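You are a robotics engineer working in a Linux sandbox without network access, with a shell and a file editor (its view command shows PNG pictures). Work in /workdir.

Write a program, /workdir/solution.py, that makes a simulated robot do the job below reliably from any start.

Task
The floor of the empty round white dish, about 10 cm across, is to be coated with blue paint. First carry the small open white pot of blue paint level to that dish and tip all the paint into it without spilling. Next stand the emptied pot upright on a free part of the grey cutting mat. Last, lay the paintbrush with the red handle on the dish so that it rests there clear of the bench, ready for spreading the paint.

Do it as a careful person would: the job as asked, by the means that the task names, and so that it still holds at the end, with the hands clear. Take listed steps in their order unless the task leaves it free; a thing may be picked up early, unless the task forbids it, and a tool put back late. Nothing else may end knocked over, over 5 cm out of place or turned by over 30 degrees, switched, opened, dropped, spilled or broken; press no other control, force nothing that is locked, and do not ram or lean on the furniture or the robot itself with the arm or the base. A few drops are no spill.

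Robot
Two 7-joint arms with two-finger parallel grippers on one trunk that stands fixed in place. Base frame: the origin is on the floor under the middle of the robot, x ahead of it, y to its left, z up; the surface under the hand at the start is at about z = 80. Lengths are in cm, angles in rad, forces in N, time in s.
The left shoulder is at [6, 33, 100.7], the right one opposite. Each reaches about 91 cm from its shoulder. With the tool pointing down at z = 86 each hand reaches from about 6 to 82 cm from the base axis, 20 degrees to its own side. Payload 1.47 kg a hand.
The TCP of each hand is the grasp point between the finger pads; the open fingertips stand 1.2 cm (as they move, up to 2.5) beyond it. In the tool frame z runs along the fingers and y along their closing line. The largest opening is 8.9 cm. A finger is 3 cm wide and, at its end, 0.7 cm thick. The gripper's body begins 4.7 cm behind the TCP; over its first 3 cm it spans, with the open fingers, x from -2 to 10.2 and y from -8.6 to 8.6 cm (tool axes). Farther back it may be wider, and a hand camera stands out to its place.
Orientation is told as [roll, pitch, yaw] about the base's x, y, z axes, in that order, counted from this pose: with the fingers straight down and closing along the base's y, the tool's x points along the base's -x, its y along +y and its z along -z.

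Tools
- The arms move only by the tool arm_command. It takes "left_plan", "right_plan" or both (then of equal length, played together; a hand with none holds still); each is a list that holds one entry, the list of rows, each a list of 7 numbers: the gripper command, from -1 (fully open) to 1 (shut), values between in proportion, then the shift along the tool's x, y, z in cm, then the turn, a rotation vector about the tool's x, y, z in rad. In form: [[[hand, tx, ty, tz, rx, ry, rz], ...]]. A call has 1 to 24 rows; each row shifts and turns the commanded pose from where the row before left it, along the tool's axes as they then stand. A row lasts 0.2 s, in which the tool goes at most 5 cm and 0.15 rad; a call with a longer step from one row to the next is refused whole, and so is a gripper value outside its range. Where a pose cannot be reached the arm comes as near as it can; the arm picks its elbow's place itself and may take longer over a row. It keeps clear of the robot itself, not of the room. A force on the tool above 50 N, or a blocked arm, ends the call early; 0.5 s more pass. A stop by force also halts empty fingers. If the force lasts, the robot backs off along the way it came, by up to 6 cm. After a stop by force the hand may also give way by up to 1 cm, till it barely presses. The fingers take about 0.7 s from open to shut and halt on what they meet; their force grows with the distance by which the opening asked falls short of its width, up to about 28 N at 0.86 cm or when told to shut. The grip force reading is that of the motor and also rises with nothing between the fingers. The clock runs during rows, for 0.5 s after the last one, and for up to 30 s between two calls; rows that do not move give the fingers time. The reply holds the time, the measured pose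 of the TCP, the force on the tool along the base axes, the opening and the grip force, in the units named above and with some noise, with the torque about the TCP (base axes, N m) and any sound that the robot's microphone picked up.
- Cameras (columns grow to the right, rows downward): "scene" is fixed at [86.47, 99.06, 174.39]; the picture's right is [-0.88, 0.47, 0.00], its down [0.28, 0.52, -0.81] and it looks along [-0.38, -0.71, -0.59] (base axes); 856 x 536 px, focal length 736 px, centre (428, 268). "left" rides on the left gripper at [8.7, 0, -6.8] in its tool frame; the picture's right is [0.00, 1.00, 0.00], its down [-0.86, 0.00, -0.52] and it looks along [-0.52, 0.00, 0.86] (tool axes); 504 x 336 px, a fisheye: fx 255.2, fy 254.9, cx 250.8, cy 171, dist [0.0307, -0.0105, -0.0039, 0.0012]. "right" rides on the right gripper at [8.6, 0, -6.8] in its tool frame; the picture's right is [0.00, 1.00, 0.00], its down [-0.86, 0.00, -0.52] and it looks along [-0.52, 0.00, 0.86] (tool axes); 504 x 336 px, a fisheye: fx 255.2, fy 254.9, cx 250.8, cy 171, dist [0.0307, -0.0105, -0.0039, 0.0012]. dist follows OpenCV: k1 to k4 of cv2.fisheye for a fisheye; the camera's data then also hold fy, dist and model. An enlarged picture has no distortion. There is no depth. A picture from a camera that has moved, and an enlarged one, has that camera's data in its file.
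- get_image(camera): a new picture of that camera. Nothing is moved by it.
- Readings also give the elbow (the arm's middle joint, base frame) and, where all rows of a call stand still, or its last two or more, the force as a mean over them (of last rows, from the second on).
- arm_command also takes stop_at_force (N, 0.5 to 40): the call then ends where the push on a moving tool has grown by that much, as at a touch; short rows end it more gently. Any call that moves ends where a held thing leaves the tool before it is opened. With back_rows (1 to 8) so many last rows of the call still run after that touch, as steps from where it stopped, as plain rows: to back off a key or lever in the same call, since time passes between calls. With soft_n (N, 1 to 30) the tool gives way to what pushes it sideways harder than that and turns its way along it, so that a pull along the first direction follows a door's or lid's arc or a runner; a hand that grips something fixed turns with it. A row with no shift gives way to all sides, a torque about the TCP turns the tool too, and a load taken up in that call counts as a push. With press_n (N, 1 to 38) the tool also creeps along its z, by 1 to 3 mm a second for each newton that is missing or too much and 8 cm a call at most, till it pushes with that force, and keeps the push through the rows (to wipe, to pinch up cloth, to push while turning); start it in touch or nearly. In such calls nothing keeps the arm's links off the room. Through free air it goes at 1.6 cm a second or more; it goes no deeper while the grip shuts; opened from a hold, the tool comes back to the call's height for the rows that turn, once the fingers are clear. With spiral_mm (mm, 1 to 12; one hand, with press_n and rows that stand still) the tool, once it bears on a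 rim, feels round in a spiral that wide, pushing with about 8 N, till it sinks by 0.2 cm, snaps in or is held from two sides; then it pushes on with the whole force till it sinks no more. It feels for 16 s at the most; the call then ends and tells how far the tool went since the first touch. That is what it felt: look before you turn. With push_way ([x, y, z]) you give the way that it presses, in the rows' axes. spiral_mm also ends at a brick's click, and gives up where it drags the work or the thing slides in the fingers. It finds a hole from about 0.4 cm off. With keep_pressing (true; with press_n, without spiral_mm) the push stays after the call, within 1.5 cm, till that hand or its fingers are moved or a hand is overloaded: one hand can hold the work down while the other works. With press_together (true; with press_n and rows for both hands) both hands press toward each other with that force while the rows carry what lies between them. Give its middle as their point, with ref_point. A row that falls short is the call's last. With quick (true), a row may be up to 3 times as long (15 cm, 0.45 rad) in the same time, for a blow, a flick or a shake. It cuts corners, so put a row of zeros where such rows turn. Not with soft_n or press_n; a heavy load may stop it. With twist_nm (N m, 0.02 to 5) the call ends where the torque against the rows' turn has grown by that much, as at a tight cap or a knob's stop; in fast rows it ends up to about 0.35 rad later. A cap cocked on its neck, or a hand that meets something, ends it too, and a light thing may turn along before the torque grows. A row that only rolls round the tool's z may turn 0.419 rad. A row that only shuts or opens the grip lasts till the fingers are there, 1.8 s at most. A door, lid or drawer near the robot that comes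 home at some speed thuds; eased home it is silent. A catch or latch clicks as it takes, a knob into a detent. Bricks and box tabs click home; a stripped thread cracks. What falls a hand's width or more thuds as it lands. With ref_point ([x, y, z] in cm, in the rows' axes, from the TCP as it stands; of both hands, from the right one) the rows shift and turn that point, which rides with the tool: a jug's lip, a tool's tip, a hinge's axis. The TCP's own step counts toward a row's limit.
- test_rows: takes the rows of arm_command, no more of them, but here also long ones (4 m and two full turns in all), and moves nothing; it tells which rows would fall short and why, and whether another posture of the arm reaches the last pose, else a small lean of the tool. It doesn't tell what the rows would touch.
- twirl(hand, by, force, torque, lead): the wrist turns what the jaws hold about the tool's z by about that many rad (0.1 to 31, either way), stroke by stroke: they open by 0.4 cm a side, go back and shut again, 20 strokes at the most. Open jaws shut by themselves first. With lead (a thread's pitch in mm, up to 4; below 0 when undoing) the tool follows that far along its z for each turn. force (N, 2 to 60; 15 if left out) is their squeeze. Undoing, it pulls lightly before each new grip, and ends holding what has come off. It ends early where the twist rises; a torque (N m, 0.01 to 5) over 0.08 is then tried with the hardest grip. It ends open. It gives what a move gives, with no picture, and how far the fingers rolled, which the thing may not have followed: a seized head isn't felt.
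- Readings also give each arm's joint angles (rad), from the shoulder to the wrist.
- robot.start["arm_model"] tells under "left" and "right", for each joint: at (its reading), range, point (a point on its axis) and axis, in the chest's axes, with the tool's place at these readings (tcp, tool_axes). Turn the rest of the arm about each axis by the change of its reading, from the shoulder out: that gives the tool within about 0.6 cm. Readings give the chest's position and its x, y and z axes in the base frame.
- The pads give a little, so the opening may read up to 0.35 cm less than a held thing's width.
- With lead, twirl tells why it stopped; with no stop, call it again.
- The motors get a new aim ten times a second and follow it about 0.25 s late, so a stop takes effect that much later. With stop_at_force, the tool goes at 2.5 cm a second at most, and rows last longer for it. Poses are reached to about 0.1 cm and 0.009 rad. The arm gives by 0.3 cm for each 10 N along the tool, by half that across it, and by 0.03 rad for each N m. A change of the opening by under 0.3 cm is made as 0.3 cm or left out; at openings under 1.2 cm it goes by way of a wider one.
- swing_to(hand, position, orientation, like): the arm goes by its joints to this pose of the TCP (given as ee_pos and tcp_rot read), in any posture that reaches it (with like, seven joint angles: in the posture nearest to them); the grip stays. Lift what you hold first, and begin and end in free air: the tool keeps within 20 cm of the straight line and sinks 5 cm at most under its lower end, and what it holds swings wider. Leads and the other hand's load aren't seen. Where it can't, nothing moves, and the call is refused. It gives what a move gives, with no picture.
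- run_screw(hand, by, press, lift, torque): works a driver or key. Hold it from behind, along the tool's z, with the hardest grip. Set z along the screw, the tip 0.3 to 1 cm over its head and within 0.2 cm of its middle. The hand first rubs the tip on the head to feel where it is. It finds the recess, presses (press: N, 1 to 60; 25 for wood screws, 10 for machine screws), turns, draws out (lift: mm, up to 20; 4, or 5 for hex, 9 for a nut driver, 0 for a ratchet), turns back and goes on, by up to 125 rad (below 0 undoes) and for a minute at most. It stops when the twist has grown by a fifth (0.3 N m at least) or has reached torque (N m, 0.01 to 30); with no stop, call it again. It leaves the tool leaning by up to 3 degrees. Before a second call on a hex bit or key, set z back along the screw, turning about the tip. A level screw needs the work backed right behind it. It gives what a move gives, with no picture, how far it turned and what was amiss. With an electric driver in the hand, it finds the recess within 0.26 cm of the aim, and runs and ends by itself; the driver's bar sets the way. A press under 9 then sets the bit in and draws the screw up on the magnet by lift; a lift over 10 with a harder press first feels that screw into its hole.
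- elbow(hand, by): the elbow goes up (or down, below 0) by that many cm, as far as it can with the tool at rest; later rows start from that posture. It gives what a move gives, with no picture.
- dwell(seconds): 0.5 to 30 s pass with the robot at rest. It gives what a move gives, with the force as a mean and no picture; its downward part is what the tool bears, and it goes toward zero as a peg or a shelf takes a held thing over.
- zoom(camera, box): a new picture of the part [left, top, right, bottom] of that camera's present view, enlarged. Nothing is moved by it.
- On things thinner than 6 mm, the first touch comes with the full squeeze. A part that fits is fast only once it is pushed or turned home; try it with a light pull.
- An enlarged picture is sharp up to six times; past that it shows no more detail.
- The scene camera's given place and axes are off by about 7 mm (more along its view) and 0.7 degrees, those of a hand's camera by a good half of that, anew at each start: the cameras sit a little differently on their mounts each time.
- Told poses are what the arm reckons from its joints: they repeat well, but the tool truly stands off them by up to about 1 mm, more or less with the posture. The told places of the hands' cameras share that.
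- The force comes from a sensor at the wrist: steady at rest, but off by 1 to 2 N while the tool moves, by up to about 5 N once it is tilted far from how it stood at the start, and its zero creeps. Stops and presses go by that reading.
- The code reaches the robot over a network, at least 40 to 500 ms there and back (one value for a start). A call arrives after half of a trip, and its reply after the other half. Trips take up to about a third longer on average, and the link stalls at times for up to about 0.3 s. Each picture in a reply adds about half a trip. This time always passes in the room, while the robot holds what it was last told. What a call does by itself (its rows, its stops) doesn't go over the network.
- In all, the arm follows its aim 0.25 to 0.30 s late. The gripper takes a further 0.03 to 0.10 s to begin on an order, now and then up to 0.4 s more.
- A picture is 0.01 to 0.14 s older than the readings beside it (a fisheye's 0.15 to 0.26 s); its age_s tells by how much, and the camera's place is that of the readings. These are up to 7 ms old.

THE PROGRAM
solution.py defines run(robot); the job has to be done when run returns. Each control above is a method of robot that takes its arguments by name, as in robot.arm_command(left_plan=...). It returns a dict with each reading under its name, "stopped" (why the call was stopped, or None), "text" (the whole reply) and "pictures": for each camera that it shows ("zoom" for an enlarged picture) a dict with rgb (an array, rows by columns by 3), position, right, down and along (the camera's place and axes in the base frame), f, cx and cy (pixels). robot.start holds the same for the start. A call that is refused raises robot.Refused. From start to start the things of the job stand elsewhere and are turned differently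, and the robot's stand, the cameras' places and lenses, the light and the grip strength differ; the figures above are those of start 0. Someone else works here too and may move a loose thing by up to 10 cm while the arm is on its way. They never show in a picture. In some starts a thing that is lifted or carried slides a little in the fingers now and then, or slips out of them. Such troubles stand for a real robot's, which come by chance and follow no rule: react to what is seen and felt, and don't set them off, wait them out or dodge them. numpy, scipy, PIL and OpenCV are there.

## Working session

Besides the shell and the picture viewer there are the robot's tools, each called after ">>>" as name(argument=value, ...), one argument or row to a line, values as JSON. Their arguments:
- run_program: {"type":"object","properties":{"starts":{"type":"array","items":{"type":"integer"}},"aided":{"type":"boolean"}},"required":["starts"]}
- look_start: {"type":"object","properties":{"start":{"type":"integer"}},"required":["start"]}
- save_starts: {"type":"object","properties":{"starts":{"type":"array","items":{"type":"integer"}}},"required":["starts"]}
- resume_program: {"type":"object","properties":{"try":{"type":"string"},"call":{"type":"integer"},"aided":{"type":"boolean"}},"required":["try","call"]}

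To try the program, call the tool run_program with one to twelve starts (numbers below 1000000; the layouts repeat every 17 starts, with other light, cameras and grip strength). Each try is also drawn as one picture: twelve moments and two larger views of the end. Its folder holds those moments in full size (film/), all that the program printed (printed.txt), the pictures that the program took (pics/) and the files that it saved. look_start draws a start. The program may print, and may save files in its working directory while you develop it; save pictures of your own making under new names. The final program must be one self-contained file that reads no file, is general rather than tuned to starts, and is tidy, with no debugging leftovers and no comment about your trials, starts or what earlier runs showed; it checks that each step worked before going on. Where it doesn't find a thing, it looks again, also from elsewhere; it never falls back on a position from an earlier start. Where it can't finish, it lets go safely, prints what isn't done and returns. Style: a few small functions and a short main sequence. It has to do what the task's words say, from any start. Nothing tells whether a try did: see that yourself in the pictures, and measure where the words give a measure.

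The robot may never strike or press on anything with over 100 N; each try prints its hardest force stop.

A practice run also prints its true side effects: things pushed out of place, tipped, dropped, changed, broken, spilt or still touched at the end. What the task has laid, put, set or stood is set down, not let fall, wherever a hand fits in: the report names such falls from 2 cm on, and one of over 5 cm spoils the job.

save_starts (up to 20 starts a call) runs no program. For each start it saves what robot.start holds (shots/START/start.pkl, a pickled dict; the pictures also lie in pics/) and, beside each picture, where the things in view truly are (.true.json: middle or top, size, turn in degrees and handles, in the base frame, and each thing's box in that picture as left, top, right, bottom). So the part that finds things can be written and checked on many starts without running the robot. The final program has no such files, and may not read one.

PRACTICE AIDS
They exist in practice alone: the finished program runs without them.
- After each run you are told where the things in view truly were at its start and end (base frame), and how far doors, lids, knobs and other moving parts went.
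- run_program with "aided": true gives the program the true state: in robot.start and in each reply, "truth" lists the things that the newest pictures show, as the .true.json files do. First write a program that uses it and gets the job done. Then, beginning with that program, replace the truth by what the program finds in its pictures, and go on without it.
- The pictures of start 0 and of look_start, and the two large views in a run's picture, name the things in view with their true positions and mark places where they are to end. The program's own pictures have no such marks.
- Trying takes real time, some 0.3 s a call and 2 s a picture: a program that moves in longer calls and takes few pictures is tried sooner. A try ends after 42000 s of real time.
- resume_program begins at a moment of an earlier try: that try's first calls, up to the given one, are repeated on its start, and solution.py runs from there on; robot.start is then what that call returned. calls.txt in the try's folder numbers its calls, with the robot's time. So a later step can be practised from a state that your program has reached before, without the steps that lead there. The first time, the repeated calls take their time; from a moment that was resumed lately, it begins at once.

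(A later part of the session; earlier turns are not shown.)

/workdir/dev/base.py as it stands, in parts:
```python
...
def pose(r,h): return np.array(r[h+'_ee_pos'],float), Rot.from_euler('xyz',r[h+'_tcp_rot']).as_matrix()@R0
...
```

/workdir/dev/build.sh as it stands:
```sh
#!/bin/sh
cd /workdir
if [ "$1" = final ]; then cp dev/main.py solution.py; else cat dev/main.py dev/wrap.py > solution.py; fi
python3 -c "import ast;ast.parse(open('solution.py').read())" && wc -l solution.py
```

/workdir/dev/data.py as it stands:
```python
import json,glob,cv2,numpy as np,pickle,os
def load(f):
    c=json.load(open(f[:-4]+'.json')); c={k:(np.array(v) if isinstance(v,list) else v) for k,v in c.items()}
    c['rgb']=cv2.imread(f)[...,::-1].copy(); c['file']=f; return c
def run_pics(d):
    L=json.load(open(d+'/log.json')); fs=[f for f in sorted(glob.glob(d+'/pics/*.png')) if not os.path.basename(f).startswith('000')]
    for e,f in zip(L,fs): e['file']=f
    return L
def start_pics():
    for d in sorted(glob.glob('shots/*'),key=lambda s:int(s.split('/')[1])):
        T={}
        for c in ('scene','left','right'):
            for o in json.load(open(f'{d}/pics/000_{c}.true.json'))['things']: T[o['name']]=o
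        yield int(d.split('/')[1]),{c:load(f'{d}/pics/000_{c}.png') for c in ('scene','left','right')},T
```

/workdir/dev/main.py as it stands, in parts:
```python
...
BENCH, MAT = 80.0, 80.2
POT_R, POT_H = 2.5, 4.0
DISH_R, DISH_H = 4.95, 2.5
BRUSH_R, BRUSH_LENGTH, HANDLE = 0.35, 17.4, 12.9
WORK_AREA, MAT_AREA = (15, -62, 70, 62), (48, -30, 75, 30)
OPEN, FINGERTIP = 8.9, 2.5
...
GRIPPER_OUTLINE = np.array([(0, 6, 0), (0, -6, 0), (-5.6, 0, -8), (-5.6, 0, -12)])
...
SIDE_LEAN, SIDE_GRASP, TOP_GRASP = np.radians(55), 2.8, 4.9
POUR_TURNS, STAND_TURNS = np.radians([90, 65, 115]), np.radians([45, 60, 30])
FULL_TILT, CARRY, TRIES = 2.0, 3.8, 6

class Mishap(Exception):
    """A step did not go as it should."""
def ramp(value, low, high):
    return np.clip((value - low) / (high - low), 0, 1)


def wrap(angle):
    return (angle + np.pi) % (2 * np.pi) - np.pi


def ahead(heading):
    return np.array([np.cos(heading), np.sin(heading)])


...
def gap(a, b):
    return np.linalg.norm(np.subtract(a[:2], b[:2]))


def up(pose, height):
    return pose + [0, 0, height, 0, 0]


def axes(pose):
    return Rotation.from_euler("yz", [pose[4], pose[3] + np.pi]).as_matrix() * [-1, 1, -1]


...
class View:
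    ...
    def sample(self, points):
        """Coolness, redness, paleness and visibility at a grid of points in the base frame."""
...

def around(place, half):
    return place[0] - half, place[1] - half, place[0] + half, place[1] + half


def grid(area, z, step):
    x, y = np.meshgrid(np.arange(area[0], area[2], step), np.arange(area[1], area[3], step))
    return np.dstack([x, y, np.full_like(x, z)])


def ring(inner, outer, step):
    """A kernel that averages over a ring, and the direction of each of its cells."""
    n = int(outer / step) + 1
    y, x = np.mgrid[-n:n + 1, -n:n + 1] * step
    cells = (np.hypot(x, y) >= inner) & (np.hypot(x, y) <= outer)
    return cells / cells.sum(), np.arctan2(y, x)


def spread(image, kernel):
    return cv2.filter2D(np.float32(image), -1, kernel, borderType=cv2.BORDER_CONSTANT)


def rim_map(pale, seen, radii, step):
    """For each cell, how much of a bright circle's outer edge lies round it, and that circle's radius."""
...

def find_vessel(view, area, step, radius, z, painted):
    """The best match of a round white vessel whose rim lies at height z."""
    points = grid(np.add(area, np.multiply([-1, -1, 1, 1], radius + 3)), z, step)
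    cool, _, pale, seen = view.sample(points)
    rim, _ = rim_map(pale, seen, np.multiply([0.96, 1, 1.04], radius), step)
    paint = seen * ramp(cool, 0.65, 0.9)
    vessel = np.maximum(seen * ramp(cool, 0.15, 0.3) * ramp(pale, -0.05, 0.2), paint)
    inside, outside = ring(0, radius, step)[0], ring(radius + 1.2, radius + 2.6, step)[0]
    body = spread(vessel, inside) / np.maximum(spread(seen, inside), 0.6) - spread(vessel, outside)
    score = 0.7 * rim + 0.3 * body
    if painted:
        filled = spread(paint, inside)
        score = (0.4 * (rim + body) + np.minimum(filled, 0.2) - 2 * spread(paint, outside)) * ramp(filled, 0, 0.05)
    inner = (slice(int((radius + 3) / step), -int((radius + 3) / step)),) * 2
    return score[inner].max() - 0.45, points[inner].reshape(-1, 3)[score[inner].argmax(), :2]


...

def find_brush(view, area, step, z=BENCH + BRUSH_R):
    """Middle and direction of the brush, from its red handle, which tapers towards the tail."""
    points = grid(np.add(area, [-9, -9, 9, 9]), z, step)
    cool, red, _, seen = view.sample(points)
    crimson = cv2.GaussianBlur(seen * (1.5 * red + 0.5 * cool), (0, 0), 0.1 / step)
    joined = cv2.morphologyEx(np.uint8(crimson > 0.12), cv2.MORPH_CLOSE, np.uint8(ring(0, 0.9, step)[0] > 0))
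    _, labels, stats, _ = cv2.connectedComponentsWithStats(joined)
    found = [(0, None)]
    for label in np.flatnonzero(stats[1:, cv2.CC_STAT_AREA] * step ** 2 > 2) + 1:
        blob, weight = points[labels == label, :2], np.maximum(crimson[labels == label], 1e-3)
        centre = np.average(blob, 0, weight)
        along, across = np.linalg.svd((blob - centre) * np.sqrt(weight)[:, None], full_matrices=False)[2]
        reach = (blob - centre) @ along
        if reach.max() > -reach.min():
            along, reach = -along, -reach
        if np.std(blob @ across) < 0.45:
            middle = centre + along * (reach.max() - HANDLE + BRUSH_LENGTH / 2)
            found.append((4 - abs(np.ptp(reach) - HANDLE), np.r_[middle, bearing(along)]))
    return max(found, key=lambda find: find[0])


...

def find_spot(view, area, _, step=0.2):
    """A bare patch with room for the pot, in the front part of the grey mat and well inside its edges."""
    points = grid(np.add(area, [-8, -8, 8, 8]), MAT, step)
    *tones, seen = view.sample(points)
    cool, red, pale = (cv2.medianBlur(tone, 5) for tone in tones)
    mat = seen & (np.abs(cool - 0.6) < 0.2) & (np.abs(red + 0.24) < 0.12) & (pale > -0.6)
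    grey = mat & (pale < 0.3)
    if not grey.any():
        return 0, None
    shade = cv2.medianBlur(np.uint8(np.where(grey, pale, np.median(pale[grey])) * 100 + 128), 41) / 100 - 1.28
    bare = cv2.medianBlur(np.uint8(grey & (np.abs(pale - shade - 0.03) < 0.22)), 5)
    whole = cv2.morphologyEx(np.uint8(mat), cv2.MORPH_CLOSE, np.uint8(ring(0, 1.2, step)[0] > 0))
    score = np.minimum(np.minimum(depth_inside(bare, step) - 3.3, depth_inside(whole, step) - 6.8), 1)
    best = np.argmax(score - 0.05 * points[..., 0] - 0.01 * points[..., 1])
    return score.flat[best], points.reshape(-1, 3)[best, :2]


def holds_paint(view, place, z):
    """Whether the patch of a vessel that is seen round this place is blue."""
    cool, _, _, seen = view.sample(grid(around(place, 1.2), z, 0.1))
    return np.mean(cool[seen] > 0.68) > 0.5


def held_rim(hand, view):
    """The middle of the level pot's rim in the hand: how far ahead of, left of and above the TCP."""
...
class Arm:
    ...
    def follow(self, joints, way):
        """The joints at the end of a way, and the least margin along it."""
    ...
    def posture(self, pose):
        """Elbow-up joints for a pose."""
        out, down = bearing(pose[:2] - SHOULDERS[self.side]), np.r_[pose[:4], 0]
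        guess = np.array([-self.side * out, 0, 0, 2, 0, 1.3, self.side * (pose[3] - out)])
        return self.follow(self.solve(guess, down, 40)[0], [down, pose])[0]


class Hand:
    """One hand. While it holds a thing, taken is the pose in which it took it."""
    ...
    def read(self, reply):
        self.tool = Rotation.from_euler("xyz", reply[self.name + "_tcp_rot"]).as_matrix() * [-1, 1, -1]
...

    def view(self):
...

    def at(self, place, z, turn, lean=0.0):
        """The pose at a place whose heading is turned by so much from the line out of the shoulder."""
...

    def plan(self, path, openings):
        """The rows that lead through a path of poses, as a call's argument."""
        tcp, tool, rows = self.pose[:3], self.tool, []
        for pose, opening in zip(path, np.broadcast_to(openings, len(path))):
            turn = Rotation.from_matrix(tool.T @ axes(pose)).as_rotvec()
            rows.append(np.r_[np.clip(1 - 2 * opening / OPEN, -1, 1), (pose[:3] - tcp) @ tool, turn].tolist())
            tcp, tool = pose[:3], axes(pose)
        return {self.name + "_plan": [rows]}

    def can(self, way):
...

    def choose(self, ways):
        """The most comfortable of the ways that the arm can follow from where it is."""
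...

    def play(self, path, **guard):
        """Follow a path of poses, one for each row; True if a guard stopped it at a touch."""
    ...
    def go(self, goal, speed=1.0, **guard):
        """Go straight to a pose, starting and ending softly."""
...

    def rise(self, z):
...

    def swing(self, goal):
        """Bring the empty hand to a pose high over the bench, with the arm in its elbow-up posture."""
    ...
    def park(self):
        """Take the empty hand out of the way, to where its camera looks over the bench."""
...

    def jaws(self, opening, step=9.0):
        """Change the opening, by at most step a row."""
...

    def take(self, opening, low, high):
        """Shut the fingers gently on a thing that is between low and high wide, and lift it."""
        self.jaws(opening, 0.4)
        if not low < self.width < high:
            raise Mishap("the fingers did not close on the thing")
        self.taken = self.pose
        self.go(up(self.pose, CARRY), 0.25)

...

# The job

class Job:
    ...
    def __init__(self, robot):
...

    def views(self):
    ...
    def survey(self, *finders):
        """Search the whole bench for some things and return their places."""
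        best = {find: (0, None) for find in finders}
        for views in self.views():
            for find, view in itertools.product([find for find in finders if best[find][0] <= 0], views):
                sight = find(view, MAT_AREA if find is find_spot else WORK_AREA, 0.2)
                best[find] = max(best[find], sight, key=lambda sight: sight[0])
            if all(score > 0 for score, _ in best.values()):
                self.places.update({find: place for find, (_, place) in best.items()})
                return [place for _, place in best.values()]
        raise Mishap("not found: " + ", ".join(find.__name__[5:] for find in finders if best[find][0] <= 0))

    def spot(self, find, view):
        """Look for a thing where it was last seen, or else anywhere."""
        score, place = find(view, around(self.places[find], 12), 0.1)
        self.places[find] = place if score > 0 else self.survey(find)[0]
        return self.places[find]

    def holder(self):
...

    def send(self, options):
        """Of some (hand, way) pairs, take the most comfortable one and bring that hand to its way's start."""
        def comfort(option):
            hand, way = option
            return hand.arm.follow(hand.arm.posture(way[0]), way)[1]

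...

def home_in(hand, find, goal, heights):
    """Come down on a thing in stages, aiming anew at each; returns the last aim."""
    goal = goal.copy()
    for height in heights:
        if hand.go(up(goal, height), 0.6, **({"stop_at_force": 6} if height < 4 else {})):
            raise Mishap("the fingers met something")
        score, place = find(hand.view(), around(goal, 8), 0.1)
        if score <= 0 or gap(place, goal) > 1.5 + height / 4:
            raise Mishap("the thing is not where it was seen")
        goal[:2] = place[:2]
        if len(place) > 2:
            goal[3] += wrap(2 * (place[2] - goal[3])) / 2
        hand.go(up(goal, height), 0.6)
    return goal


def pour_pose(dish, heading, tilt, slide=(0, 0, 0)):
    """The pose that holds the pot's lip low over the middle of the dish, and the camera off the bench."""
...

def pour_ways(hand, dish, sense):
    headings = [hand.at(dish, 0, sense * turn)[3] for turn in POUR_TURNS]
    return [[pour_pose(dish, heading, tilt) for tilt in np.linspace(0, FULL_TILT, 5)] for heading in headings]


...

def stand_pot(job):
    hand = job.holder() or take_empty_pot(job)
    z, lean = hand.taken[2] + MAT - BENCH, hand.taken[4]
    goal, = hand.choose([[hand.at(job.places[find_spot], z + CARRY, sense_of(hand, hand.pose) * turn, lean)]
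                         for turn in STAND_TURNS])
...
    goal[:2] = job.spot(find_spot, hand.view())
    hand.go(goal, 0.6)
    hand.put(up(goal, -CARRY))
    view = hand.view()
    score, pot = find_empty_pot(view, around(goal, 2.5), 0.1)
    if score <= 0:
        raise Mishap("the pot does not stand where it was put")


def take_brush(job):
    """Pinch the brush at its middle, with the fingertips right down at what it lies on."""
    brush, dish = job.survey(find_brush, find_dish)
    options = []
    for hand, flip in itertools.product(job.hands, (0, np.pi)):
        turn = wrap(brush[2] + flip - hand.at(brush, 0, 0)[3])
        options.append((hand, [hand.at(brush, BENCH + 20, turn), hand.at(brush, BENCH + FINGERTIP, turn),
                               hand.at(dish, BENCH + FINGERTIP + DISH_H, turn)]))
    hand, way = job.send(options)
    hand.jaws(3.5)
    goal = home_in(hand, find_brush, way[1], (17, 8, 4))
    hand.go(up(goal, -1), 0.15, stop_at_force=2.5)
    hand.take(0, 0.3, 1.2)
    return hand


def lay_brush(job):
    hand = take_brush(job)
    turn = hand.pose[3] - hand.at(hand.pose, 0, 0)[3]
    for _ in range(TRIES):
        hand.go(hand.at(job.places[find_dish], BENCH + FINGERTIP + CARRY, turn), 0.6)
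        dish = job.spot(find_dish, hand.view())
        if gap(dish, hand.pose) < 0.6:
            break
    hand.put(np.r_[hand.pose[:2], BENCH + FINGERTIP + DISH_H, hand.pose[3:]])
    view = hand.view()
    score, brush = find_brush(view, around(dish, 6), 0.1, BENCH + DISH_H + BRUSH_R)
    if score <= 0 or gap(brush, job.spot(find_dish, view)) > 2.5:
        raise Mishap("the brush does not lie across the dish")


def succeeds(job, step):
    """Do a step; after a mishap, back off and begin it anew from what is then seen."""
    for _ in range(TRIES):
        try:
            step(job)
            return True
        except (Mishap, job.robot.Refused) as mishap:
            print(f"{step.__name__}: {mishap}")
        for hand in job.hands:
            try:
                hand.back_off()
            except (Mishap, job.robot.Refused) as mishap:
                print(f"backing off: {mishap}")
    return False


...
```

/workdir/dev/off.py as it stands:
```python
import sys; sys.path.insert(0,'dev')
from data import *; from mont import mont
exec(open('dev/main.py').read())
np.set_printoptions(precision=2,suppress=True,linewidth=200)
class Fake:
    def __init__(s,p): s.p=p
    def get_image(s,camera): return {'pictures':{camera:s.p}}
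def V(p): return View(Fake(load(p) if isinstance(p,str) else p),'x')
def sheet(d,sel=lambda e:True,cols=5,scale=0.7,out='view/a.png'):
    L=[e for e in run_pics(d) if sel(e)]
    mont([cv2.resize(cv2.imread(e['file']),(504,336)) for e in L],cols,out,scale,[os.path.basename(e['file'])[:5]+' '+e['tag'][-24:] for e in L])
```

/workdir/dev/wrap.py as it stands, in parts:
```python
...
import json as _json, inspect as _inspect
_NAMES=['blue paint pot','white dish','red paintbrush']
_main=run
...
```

View /workdir/view/a.png

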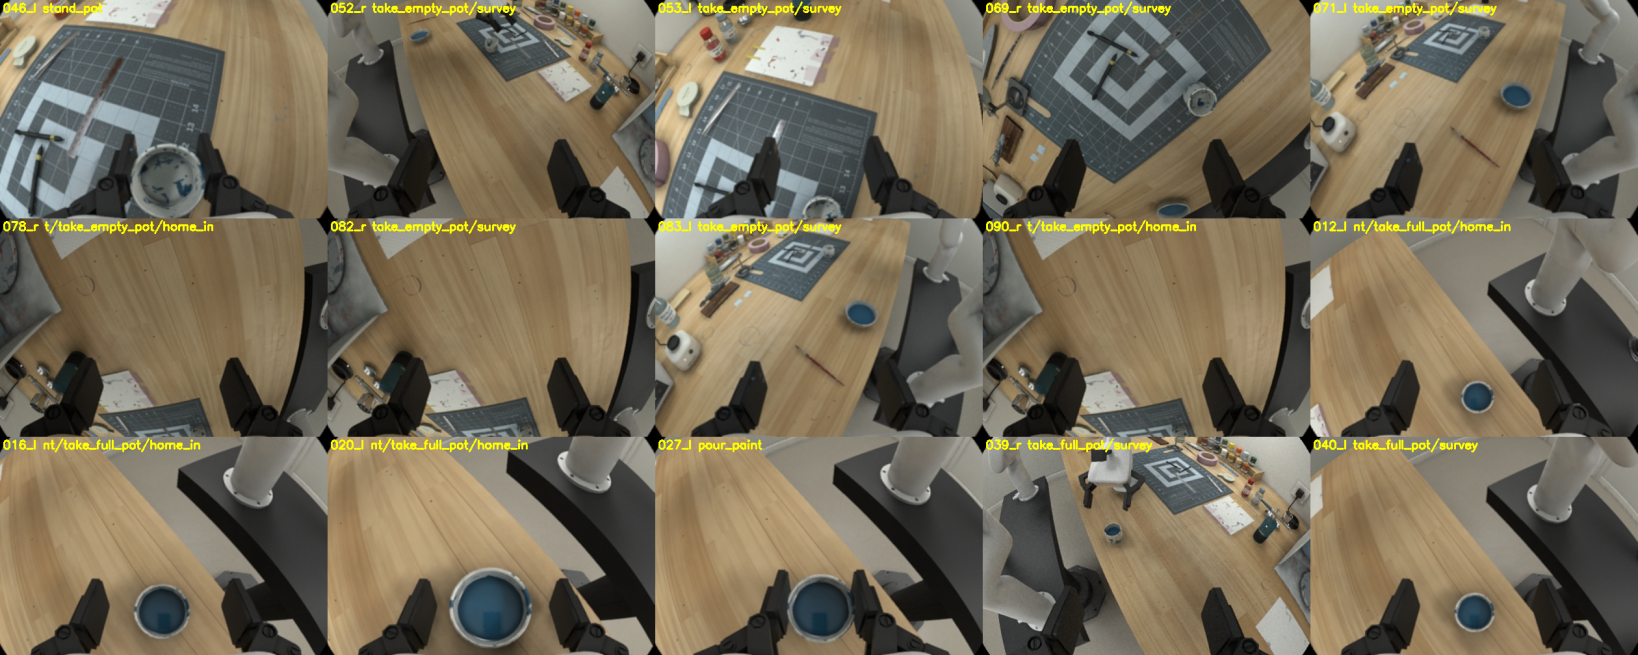

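```bash
cd /workdir && cat > dev/t_empty.py <<'E'
exec(open('dev/off.py').read())
def feats(view,area,step,radius=2.5,z=84.2):
    points = grid(np.add(area, np.multiply([-1, -1, 1, 1], radius + 3)), z, step)
    cool, red, pale, seen = view.sample(points)
    rim,_=rim_map(pale,seen,np.multiply([0.96,1,1.04],radius),step)
    inner,_=rim_map(-pale,seen,np.multiply([0.96,1,1.04],radius-0.45),step)
    white=seen*ramp(cool,0.15,0.3)*ramp(pale,-0.05,0.2)
    inside,outside=ring(0,radius,step)[0],ring(radius+1.2,radius+2.6,step)[0]
    n=np.maximum(spread(seen,inside),0.6)
    neutral=seen*ramp(cool,0.15,0.3)*ramp(red,-0.0,-0.08)
    return points,dict(rim=rim,inner=inner,inw=spread(white,inside)/n,outw=spread(white,outside),neu=spread(neutral,inside)/n)
if __name__=='__main__':
  rows=[]
  for d in sorted(glob.glob('runs/009*')+['runs/008_start0']):
    for e in run_pics(d):
        c=np.array(e['all']['blue paint pot']['centre'])
        if c[0]>52 and c[2]<82.5 and e['cam']!='scene' and ('survey' in e['tag'] or 'stand' in e['tag']) and e['clock']<125:
            v=V(e['file']); P,F=feats(v,WORK_AREA,0.14); near=np.linalg.norm(P[...,:2]-c[:2],axis=2)<2
            out=[]
            for sc in (0.7*F['rim']+0.3*(F['inw']-F['outw']), 0.5*(F['rim']+F['inner'])*F['neu'], np.minimum(F['rim'],F['inner']+0.15)*F['neu'],(0.45*F['rim']+0.4*F['inner']+0.15*(F['inw']-F['outw']))*F['neu']):
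                out.append(f'{sc[near].max():.2f}/{sc[~near].max():.2f}')
            b=np.argmax(np.where(near,F['rim']+F['inner'],-9))
            print(d[-2:],os.path.basename(e['file'])[:5],f'd{np.linalg.norm(v.eye-c):3.0f}',*out,np.array([F[k].flat[b] for k in F]))
E
python3 dev/t_empty.py
```

```text
t0 052_r d 21 0.77/0.54 0.77/0.34 0.84/0.36 0.75/0.34 [0.84 0.71 0.65 0.06 1.  ]
t0 053_l d 98 0.18/0.46 0.02/0.20 0.05/0.26 0.04/0.21 [ 0.13 -0.06  0.56  0.4   0.56]
t0 055_r d 21 0.76/0.54 0.77/0.35 0.84/0.37 0.75/0.34 [0.84 0.71 0.65 0.06 1.  ]
t3 052_l d 21 0.73/0.66 0.74/0.25 0.78/0.25 0.71/0.33 [0.78 0.71 0.52 0.02 1.  ]
t3 053_r d 68 0.29/0.57 0.23/0.27 0.20/0.32 0.22/0.32 [0.06 0.39 0.83 0.62 1.  ]
t3 054_l d 21 0.72/0.66 0.74/0.28 0.78/0.25 0.70/0.34 [0.78 0.7  0.51 0.02 1.  ]
t4 051_l d 21 0.74/0.42 0.78/0.27 0.82/0.26 0.75/0.28 [0.82 0.74 0.59 0.04 1.  ]
t4 052_r d 62 0.33/0.59 0.41/0.31 0.29/0.35 0.37/0.31 [0.26 0.57 0.73 0.58 1.  ]
t4 053_l d 21 0.74/0.41 0.78/0.27 0.82/0.26 0.75/0.27 [0.82 0.75 0.59 0.04 1.  ]
t5 052_r d 67 0.30/0.57 0.30/0.26 0.30/0.27 0.30/0.27 [0.3  0.3  0.85 0.56 1.  ]
t5 053_l d 23 0.59/0.52 0.59/0.27 0.66/0.27 0.57/0.28 [0.66 0.53 0.58 0.14 1.  ]
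t5 069_r d 30 0.52/0.54 0.55/0.29 0.56/0.34 0.53/0.29 [0.56 0.54 0.62 0.2  1.  ]
t5 071_l d 76 0.37/0.57 0.21/0.22 0.24/0.28 0.26/0.26 [0.34 0.09 0.96 0.5  1.  ]
t5 078_r d 61 0.36/0.50 0.14/0.29 0.15/0.35 0.18/0.32 [0.2  0.1  0.3  0.14 0.4 ]
t5 082_r d 61 0.33/0.49 0.12/0.33 0.17/0.38 0.16/0.36 [0.21 0.15 0.36 0.14 0.62]
t5 083_l d 76 0.45/0.57 0.22/0.22 0.21/0.26 0.29/0.28 [0.39 0.06 0.95 0.37 1.  ]
t6 053_l d 21 0.76/0.40 0.77/0.28 0.83/0.27 0.74/0.29 [0.83 0.7  0.69 0.09 1.  ]
t6 054_r d 59 0.33/0.50 0.33/0.26 0.28/0.32 0.31/0.29 [0.23 0.43 0.79 0.61 1.  ]
t6 055_l d 21 0.76/0.40 0.77/0.29 0.84/0.25 0.75/0.31 [0.84 0.71 0.7  0.1  1.  ]
t7 052_r d 21 0.71/0.43 0.77/0.31 0.80/0.35 0.73/0.28 [0.8  0.73 0.5  0.01 1.  ]
t7 053_r d 21 0.71/0.46 0.77/0.30 0.80/0.35 0.73/0.28 [0.8  0.73 0.5  0.01 1.  ]
t7 054_l d 90 0.40/0.57 0.14/0.21 0.21/0.24 0.22/0.26 [0.01 0.28 0.97 0.44 0.99]
t8 052_r d 21 0.72/0.52 0.79/0.33 0.84/0.37 0.74/0.33 [0.84 0.73 0.47 0.02 1.  ]
t8 053_r d 21 0.72/0.52 0.79/0.33 0.84/0.37 0.74/0.33 [0.84 0.73 0.46 0.02 1.  ]
t8 054_l d 84 0.41/0.70 0.18/0.26 0.17/0.27 0.24/0.34 [0.15 0.23 0.95 0.38 0.97]
t9 050_l d 21 0.70/0.41 0.76/0.28 0.79/0.27 0.72/0.27 [0.79 0.73 0.53 0.04 1.  ]
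t9 051_r d 65 0.27/0.57 0.24/0.26 0.23/0.33 0.22/0.28 [0.09 0.38 0.83 0.65 1.  ]
t9 052_l d 21 0.70/0.41 0.76/0.27 0.80/0.27 0.72/0.27 [0.8  0.73 0.52 0.04 1.  ]
t9 058_r d 65 0.29/0.52 0.28/0.26 0.24/0.33 0.26/0.29 [0.15 0.41 0.99 0.77 1.  ]
t9 059_l d 82 0.35/0.59 0.27/0.26 0.25/0.28 0.32/0.26 [0.24 0.29 0.99 0.38 1.  ]
```

```bash
cd /workdir && cat > dev/t_dish.py <<'E'
exec(open('dev/t_empty.py').read().split("if __name__")[0])
def f2(view,area,step,radius=4.95,z=82.5):
    points = grid(np.add(area, np.multiply([-1, -1, 1, 1], radius + 3)), z, step)
    cool, red, pale, seen = view.sample(points)
    rim,_=rim_map(pale,seen,np.multiply([0.96,1,1.04],radius),step)
    inner,_=rim_map(-pale,seen,np.multiply([0.96,1,1.04],radius-0.55),step)
    paint=seen*ramp(cool,0.65,0.9)
    vessel=np.maximum(seen*ramp(cool,0.15,0.3)*ramp(pale,-0.05,0.2),paint)
    inside,outside=ring(0,radius,step)[0],ring(radius+1.2,radius+2.6,step)[0]
    n=np.maximum(spread(seen,inside),0.6)
    body=spread(vessel,inside)/n-spread(vessel,outside)
    wood=spread(seen*ramp(cool,0.3,0.15),outside)
    m=(slice(int((radius+3)/step),-int((radius+3)/step)),)*2
    return points[m],rim[m],inner[m],body[m],wood[m]
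S={}
E=[]
for s,pics,T in start_pics():
    for c,p in pics.items(): E.append(('start'+c[0],p,T['white dish']['centre']))
for d in sorted(glob.glob('runs/009*')+['runs/008_start0']):
    for e in run_pics(d):
        if e['clock']<140 and not 'home_in' in e['tag'] and e['tag']!='stand_pot': E.append((e['tag'][-17:]+e['cam'][0].replace('l','r'),e['file'],e['all']['white dish']['centre']))
for tag,p,c in E:
    v=V(p); P,rim,inner,body,wood=f2(v,WORK_AREA,0.2); near=np.linalg.norm(P[...,:2]-c[:2],axis=2)<4
    A=0.7*rim+0.3*body
    S.setdefault(tag,[]).append([[sc[near].max(),sc[~near].max()] for sc in (A,A*ramp(wood,0.05,0.25),(0.55*rim+0.2*inner+0.25*body)*ramp(wood,0.05,0.25))])
for k,v in S.items():
    v=np.array(v); print(f'{k:20}',len(v),*[f'| true {np.percentile(v[:,i,0],[0,25,50])} false {np.sort(v[:,i,1])[-2:]}' for i in range(3)])
E
python3 dev/t_dish.py
```

```text
starts               17 | true [0.68 0.75 0.77] false [0.42 0.47] | true [0.68 0.75 0.77] false [0.42 0.47] | true [0.57 0.63 0.65] false [0.34 0.35]
startl               17 | true [0.75 0.79 0.8 ] false [0.43 0.48] | true [0.75 0.79 0.8 ] false [0.37 0.48] | true [0.59 0.65 0.67] false [0.31 0.31]
startr               17 | true [0.76 0.79 0.81] false [0.48 0.48] | true [0.76 0.79 0.81] false [0.48 0.48] | true [0.6  0.66 0.69] false [0.35 0.36]
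e_full_pot/surveyr   20 | true [0.   0.79 0.81] false [0.47 0.48] | true [0.   0.79 0.81] false [0.46 0.48] | true [0.   0.65 0.67] false [0.33 0.34]
pour_paintr          28 | true [0.   0.33 0.54] false [0.47 0.51] | true [0.   0.33 0.54] false [0.46 0.47] | true [0.   0.34 0.52] false [0.38 0.38]
take_brush/surveyr   16 | true [0.   0.   0.55] false [0.44 0.5 ] | true [0.   0.   0.55] false [0.44 0.5 ] | true [0.   0.01 0.5 ] false [0.32 0.42]
take_brush/surveys   2 | true [0.57 0.59 0.62] false [0.39 0.43] | true [0.57 0.59 0.62] false [0.39 0.43] | true [0.54 0.56 0.57] false [0.31 0.31]
lay_brushr           20 | true [0.47 0.55 0.6 ] false [0.49 0.49] | true [0.47 0.55 0.6 ] false [0.49 0.49] | true [0.49 0.56 0.59] false [0.37 0.38]
e_full_pot/surveys   1 | true [0.71 0.71 0.71] false [0.29] | true [0.71 0.71 0.71] false [0.25] | true [0.61 0.61 0.61] false [0.19]
_empty_pot/surveyr   10 | true [0.   0.   0.62] false [0.47 0.48] | true [0.   0.   0.62] false [0.4  0.43] | true [0.   0.   0.56] false [0.32 0.33]
```

```bash
cd /workdir && cat > dev/t_all.py <<'E'
exec(open('dev/off.py').read())
import pickle
def fe(view,area,step,radius,z,wall):
    points = grid(np.add(area, np.multiply([-1, -1, 1, 1], radius + 3)), z, step)
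    cool, red, pale, seen = view.sample(points)
    rim,_=rim_map(pale,seen,np.multiply([0.96,1,1.04],radius),step)
    inner,_=rim_map(-pale,seen,np.multiply([0.96,1,1.04],radius-wall),step)
    paint=seen*ramp(cool,0.65,0.9)
    vessel=np.maximum(seen*ramp(cool,0.15,0.3)*ramp(pale,-0.05,0.2),paint)
    inside,outside=ring(0,radius,step)[0],ring(radius+1.2,radius+2.6,step)[0]
    n=np.maximum(spread(seen,inside),0.6)
    m=(slice(int((radius+3)/step),-int((radius+3)/step)),)*2
    F=dict(rim=rim,inner=inner,vin=spread(vessel,inside)/n,vout=spread(vessel,outside),pin=spread(paint,inside)/n,pout=spread(paint,outside),neu=spread(seen*ramp(cool,0.15,0.3),inside)/np.maximum(spread(seen,inside),0.2),wood=spread(seen*ramp(cool,0.3,0.15),outside),seen=spread(seen,inside))
    return points[m],{k:v[m].astype(np.float16) for k,v in F.items()}
E=[]
POT,DISH='blue paint pot','white dish'
for s,pics,T in start_pics():
    for c,p in pics.items():
        E+=[('dish0 start'+c[0],p,T[DISH]['centre'],0),('pot1 start'+c[0],p,T[POT]['centre'],1)]
for d in sorted(glob.glob('runs/009*')+['runs/008_start0']):
    L=run_pics(d)
    for i,e in enumerate(L):
        t=e['tag']; D=e['all'][DISH]['centre']; P=e['all'][POT]['centre']; 
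        if e['clock']>135 and d[-1]=='5': continue
        if t=='pour_paint' and L[i+1]['tag']=='pour_paint' and L[i-1]['tag']=='pour_paint': E.append(('dish0 pour',e['file'],D,0))
        if t=='lay_brush': E.append(('dish1 lay',e['file'],D,1))
        if 'survey' in t and ('brush' in t or 'empty' in t) and (e['cam']=='scene' or e['hands'][e['cam']][0][2]>108): E.append(('dish1 far',e['file'],D,1))
        if 'full_pot/home_in' in t: E.append(('pot1 near',e['file'],P,1))
        if P[0]>52 and P[2]<82.5 and e['cam']!='scene' and np.linalg.norm(np.array(e['hands'][e['cam']][0])-P)<25 and 'survey' in t: E.append(('pot0 near',e['file'],P,0))
out=[]
for tag,p,c,painted in E:
    v=V(p); R,z,w=(4.95,82.5,0.55) if tag[0]=='d' else (2.5,84.1,0.45)
    P,F=fe(v,WORK_AREA,0.2,R,z,w); near=np.linalg.norm(P[...,:2]-c[:2],axis=2)<(4.5 if tag[-1]=='s' or 'far' in tag else 3)
    P2,F2=fe(v,around(c,3),0.1,R,z,w)
    keep=(F['rim']>0.1)&~near
    out.append((tag,p if isinstance(p,str) else p['file'],painted,{k:x[near] for k,x in F.items()},{k:x[keep] for k,x in F.items()},F2))
pickle.dump(out,open('/tmp/fe.pkl','wb'))
E
python3 dev/t_all.py; cat > dev/t_all2.py <<'E'
import pickle,numpy as np
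np.set_printoptions(precision=2,suppress=True,linewidth=200)
D=pickle.load(open('/tmp/fe.pkl','rb'))
def ramp(v,a,b): return np.clip((v-a)/(b-a),0,1)
def ev(f):
    S={}
    for tag,file,p,T,Fa,T2 in D:
        g=lambda F:float(f({k:v.astype(float) for k,v in F.items()},p).max())
        S.setdefault(tag,[]).append([g(T),g(T2),g(Fa)])
    for k,v in S.items():
        v=np.array(v); print(f'  {k:13}',len(v),'true.2',np.sort(v[:,0])[[0,1,len(v)//2]],'true.1',np.sort(v[:,1])[[0,1,len(v)//2]],'false',np.sort(v[:,2])[-2:])
print('A'); ev(lambda F,p:(0.5*F['rim']+0.3*F['inner']+0.2*(F['vin']-F['vout']))*F['neu']*(1 if not p else 1.25*ramp(F['pin']-4*F['pout'],0,0.1)))
print('B'); ev(lambda F,p:(0.45*F['rim']+0.3*F['inner']+0.25*(F['vin']-F['vout']))*F['neu']+(0 if not p else 0.4*ramp(F['pin']-4*F['pout'],0,0.15)-0.25))
E
python3 dev/t_all2.py
```

```text
A
  dish0 starts  17 true.2 [0.52 0.54 0.57] true.1 [0.54 0.59 0.65] false [0.3  0.31]
  pot1 starts   17 true.2 [0.2  0.33 0.51] true.1 [0.29 0.45 0.71] false [0.21 0.34]
  dish0 startl  17 true.2 [0.49 0.51 0.61] true.1 [0.55 0.57 0.64] false [0.3 0.3]
  pot1 startl   17 true.2 [0.45 0.46 0.57] true.1 [0.52 0.52 0.66] false [0.4 0.4]
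  dish0 startr  17 true.2 [0.51 0.53 0.63] true.1 [0.61 0.61 0.69] false [0.32 0.32]
  pot1 startr   17 true.2 [0.63 0.65 0.82] true.1 [0.69 0.72 0.88] false [0.08 0.11]
  pot1 near     30 true.2 [0.65 0.65 0.86] true.1 [0.83 0.86 1.01] false [0.04 0.12]
  dish0 pour    9 true.2 [0.46 0.47 0.55] true.1 [0.51 0.52 0.59] false [0.27 0.32]
  dish1 far     17 true.2 [-0.    0.55  0.63] true.1 [0.   0.56 0.66] false [0.05 0.07]
  pot0 near     10 true.2 [0.47 0.51 0.68] true.1 [0.58 0.62 0.75] false [0.38 0.4 ]
  dish1 lay     23 true.2 [0.51 0.53 0.64] true.1 [0.62 0.63 0.76] false [0.1  0.11]
B
  dish0 starts  17 true.2 [0.52 0.54 0.58] true.1 [0.54 0.59 0.66] false [0.31 0.32]
  pot1 starts   17 true.2 [0.17 0.33 0.58] true.1 [0.27 0.49 0.72] false [0.34 0.43]
  dish0 startl  17 true.2 [0.5  0.53 0.62] true.1 [0.56 0.58 0.65] false [0.3 0.3]
  pot1 startl   17 true.2 [0.52 0.54 0.63] true.1 [0.59 0.59 0.69] false [0.45 0.5 ]
  dish0 startr  17 true.2 [0.52 0.55 0.64] true.1 [0.62 0.62 0.7 ] false [0.32 0.33]
  pot1 startr   17 true.2 [0.68 0.69 0.83] true.1 [0.72 0.75 0.87] false [0.17 0.25]
  pot1 near     30 true.2 [0.68 0.69 0.85] true.1 [0.82 0.84 0.96] false [0.15 0.2 ]
  dish0 pour    9 true.2 [0.48 0.49 0.56] true.1 [0.52 0.54 0.6 ] false [0.29 0.34]
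  dish1 far     17 true.2 [-0.25  0.61  0.67] true.1 [-0.25  0.63  0.69] false [0.04 0.06]
  pot0 near     10 true.2 [0.47 0.51 0.67] true.1 [0.57 0.61 0.73] false [0.41 0.42]
  dish1 lay     23 true.2 [0.57 0.58 0.67] true.1 [0.64 0.66 0.76] false [0.22 0.23]
```

```bash
cd /workdir && python3 - <<'E'
s=open('dev/main.py').read()
def between(a,b,new):
    global s
    i=s.index(a); j=s.index(b,i); s=s[:i]+new+s[j:]
s=s.replace("FULL_TILT, CARRY, TRIES = 2.0, 3.8, 6","FULL_TILT, CARRY, TRIES = 2.0, 4.2, 6")
between('def find_vessel','def find_brush','''def find_vessel(view, area, radius, z, painted, step=0.125):
    """The best match of a round vessel with a thin white rim at height z, and blue inside if painted."""
    points = grid(widened(area, radius + 3), z, step)
    cool, _, pale, seen = view.sample(points)
    radii, inside, outside = np.multiply([0.96, 1, 1.04], radius), ring(0, radius, step)[0], ring(radius + 1.2, radius + 2.6, step)[0]
    paint, not_wood = seen * ramp(cool, 0.65, 0.9), seen * ramp(cool, 0.15, 0.3)
    body, shown = np.maximum(not_wood * ramp(pale, -0.05, 0.2), paint), np.maximum(spread(seen, inside), 0.5)
    score = 0.5 * rim_map(pale, seen, radii, step)[0] + 0.3 * rim_map(-pale, seen, radii - 0.5, step)[0]
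    score += 0.2 * (spread(body, inside) / shown - spread(body, outside))
    score *= spread(not_wood, inside) / shown
    if painted:
        score *= 1.25 * ramp(spread(paint, inside) - 4 * spread(paint, outside), 0, 0.1)
    inner = (slice(int((radius + 3) / step), -int((radius + 3) / step)),) * 2
    return score[inner].max() - 0.43, points[inner].reshape(-1, 3)[score[inner].argmax(), :2]


def find_dish(view, area):
    return find_vessel(view, area, DISH_R, BENCH + DISH_H, False)


def find_painted_dish(view, area):
    return find_vessel(view, area, DISH_R, BENCH + DISH_H, True)


def find_full_pot(view, area):
    return find_vessel(view, area, POT_R, BENCH + POT_H, True)


def find_empty_pot(view, area):
    return find_vessel(view, area, POT_R, MAT + POT_H, False)


''')
s=s.replace("def find_brush(view, area, step, z=BENCH + BRUSH_R):","def find_brush(view, area, z=BENCH + BRUSH_R, step=0.125):")
s=s.replace("np.add(area, [-9, -9, 9, 9])","widened(area, 9)").replace("np.add(area, [-8, -8, 8, 8])","widened(area, 8)")
s=s.replace("def find_spot(view, area, _, step=0.2):","def find_spot(view, area, step=0.2):")
between('def around','def grid','''def widened(area, margin):
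    return np.add(area, [-margin, -margin, margin, margin])


def around(place, half):
    return widened([*place[:2], *place[:2]], half)


''')
between('    def take(self','# The job','''    def touch(self, goal):
        """Come down till something is felt, at about this pose."""
        self.go(up(goal, 0.8), 0.2, stop_at_force=4)
        if not self.go(up(goal, -1.2), 0.05, stop_at_force=2.5):
            raise Mishap("nothing was felt under the hand")

    def take(self, opening, low, high):
        """Shut the fingers gently on a thing that is between low and high wide."""
        self.jaws(opening, 0.4)
        if not low < self.width < high:
            raise Mishap("the fingers did not close on the thing")
        self.taken = self.pose

    def put(self, goal):
        """Set the held thing down at about this pose, let go and rise clear of it."""
        self.touch(goal)
        self.taken = None
        self.jaws(self.width + 3, 0.5)
        self.rise(self.pose[2] + 9)

    def back_off(self):
        """Put back what the hand holds, open it and draw it back to where it sees the place."""
        if self.taken is not None:
            self.go(np.r_[self.pose[:2], self.taken[2] + CARRY + 0.5, self.pose[3], self.taken[4]], 0.3)
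            self.go(up(self.taken, CARRY), 0.4)
            self.put(self.taken)
        if self.pose[2] < BENCH + 14:
            self.jaws(min(self.width + 3, OPEN), 0.5)
            self.rise(BENCH + 14)
            self.go(self.pose - np.r_[6 * self.tool[:, 2], 0, 0])


''')
s=s.replace("MAT_AREA if find is find_spot else WORK_AREA, 0.2)","MAT_AREA if find is find_spot else WORK_AREA)")
s=s.replace("around(self.places[find], 12), 0.1)","around(self.places[find], 12))").replace("around(goal, 8), 0.1)","around(goal, 8))")
s=s.replace('''self.robot, self.hands, self.places = robot, [Hand(robot, "right"), Hand(robot, "left")], {}
''','''self.robot, self.hands = robot, [Hand(robot, "right"), Hand(robot, "left")]
        self.places, self.poured = {}, False
''')
between('        def comfort(option)','def home_in','''        comforts = [hand.arm.follow(hand.arm.posture(way[0]), way)[1] for hand, way in options]
        for hand, way in (options[i] for i in np.argsort(comforts)[::-1][:5] if comforts[i] > -0.3):
            self.hands[1 - self.hands.index(hand)].park()
            hand.swing(way[0])
            if hand.can(way[1:]):
                return hand, way
        raise Mishap("no hand can get there")


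''')
between('def pour_ways','def take_brush','''def pour_ways(hand, dish, held):
    """Ways to tip the pot over the dish, heading to the same side as in the pose held."""
    headings = [hand.at(dish, 0, np.copysign(turn, hand.turn(held)))[3] for turn in POUR_TURNS]
    return [[pour_pose(dish, heading, tilt) for tilt in np.linspace(0, FULL_TILT, 5)] for heading in headings]


def stand_ways(hand, spot, held):
    """Ways to bring the pot, gripped in the pose held, over its spot."""
    return [[hand.at(spot, held[2] + CARRY, np.copysign(turn, hand.turn(held)), held[4])] for turn in STAND_TURNS]


def take_pot(job, find, grasps, onward, goal):
    """Grip the pot with the (height, turn, lean) that keeps off the dish and best suits the onward ways."""
    options = []
    for hand, (height, turn, lean), sense in itertools.product(job.hands, grasps, (1, -1)):
        grasp = hand.at(job.places[find], BENCH + height, sense * turn, lean)
        outline = grasp[:3] + GRIPPER_OUTLINE @ axes(grasp).T
        if all(gap(corner, job.places[find_dish]) > DISH_R + 3 or corner[2] > BENCH + DISH_H + 2 for corner in outline):
            options += [(hand, [up(grasp, 14), grasp, *way]) for way in onward(hand, goal, grasp)]
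    hand, way = job.send(options)
    hand.jaws(OPEN)
    home_in(hand, find, way[1], (14, 5, 0))
    hand.jaws(2 * POT_R + 1, 1)
    hand.take(2 * POT_R - 1, 2 * POT_R - 0.5, 2 * POT_R + 0.4)
    return hand


def carry_to_dish(job, hand):
    """Carry the full pot level over the dish; returns how far it has slid in the fingers."""
    seated, dish = held_rim(hand, hand.view()), job.places[find_dish]
    hand.go(up(hand.pose, CARRY), 0.25)
    slide = held_rim(hand, hand.view()) - seated
    for _ in range(TRIES):
        heading = hand.choose(pour_ways(hand, dish, hand.pose))[0][3]
        hand.go(pour_pose(dish, heading, 0, slide), 0.45)
        view = hand.view()
        slide, aimed, dish = held_rim(hand, view) - seated, dish, job.spot(find_dish, view)
        if gap(aimed, dish) < 1.5:
            hand.go(pour_pose(dish, heading, 0, slide), 0.3)
            return slide
    raise Mishap("the dish does not stay in place")


def pour_paint(job):
    if job.poured:
        return
    _, dish, _ = job.survey(find_full_pot, find_dish, find_spot)
    hand = take_pot(job, find_full_pot, [(SIDE_GRASP, turn, SIDE_LEAN) for turn in POUR_TURNS], pour_ways, dish)
    slide = carry_to_dish(job, hand)
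    path = [pour_pose(job.places[find_dish], hand.pose[3], tilt, slide) for tilt in np.linspace(0, FULL_TILT, 73)]
    hand.play(path[1:])
    job.robot.dwell(seconds=3)
    job.poured = True
    hand.play([up(pose, lift) for pose, lift in zip(path[-4::-3], np.sin(np.linspace(0, np.pi, 24)))])
    if holds_paint(hand.view(), hand.pose, hand.pose[2] + POT_H - SIDE_GRASP):
        job.poured = False
        raise Mishap("paint is left in the pot")


def stand_pot(job):
    hand = job.holder()
    if hand is None:
        *_, spot = job.survey(find_empty_pot, find_dish, find_spot)
        grasps = [(SIDE_GRASP + MAT - BENCH, turn, SIDE_LEAN) for turn in STAND_TURNS] + [(TOP_GRASP, 1.0, 0)]
        hand = take_pot(job, find_empty_pot, grasps, stand_ways, spot)
        hand.go(up(hand.pose, CARRY), 0.25)
    goal, = hand.choose(stand_ways(hand, job.places[find_spot], hand.taken))
    hand.go(goal - np.r_[13 * ahead(goal[3]), 0, 0, 0], 0.6)
    goal[:2] = job.spot(find_spot, hand.view())
    hand.go(goal, 0.6)
    hand.put(up(goal, -CARRY))
    if find_empty_pot(hand.view(), around(goal, 2))[0] <= 0:
        raise Mishap("the pot does not stand where it was put")


''')
between('def take_brush','def succeeds','''def take_brush(job):
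    """Pinch the brush at its middle, with the fingertips right down at what it lies on."""
    brush, dish = job.survey(find_brush, find_painted_dish)
    options = []
    for hand, flip in itertools.product(job.hands, (0, np.pi)):
        turn = wrap(brush[2] + flip - hand.at(brush, 0, 0)[3])
        grasp = hand.at(brush, BENCH + FINGERTIP, turn)
        options.append((hand, [up(grasp, 16), grasp, hand.at(dish, grasp[2] + DISH_H, turn)]))
    hand, way = job.send(options)
    hand.jaws(3.5)
    hand.touch(home_in(hand, find_brush, way[1], (16, 8, 4)))
    hand.take(0, 0.3, 1.2)
    return hand


def lay_brush(job):
    hand, dish, z = take_brush(job), job.places[find_painted_dish], BENCH + FINGERTIP
    hand.go(up(hand.pose, CARRY), 0.25)
    for _ in range(TRIES):
        hand.go(hand.at(dish, z + CARRY, hand.turn(hand.taken)), 0.6)
        dish = job.spot(find_painted_dish, hand.view())
        if gap(dish, hand.pose) < 1:
            break
    hand.put(np.r_[dish, z + DISH_H, hand.pose[3:]])
    view = hand.view()
    score, brush = find_brush(view, around(dish, 6), BENCH + DISH_H + BRUSH_R)
    if score <= 0 or gap(brush, job.spot(find_painted_dish, view)) > 2.5:
        raise Mishap("the brush does not lie across the dish")


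''')
s=s.replace('''    def plan(self, path, openings):''','''    def turn(self, pose):
        return pose[3] - self.at(pose, 0, 0)[3]

    def plan(self, path, openings):''')
open('dev/main.py','w').write(s)
E
dev/build.sh
```

```text
652 solution.py
```

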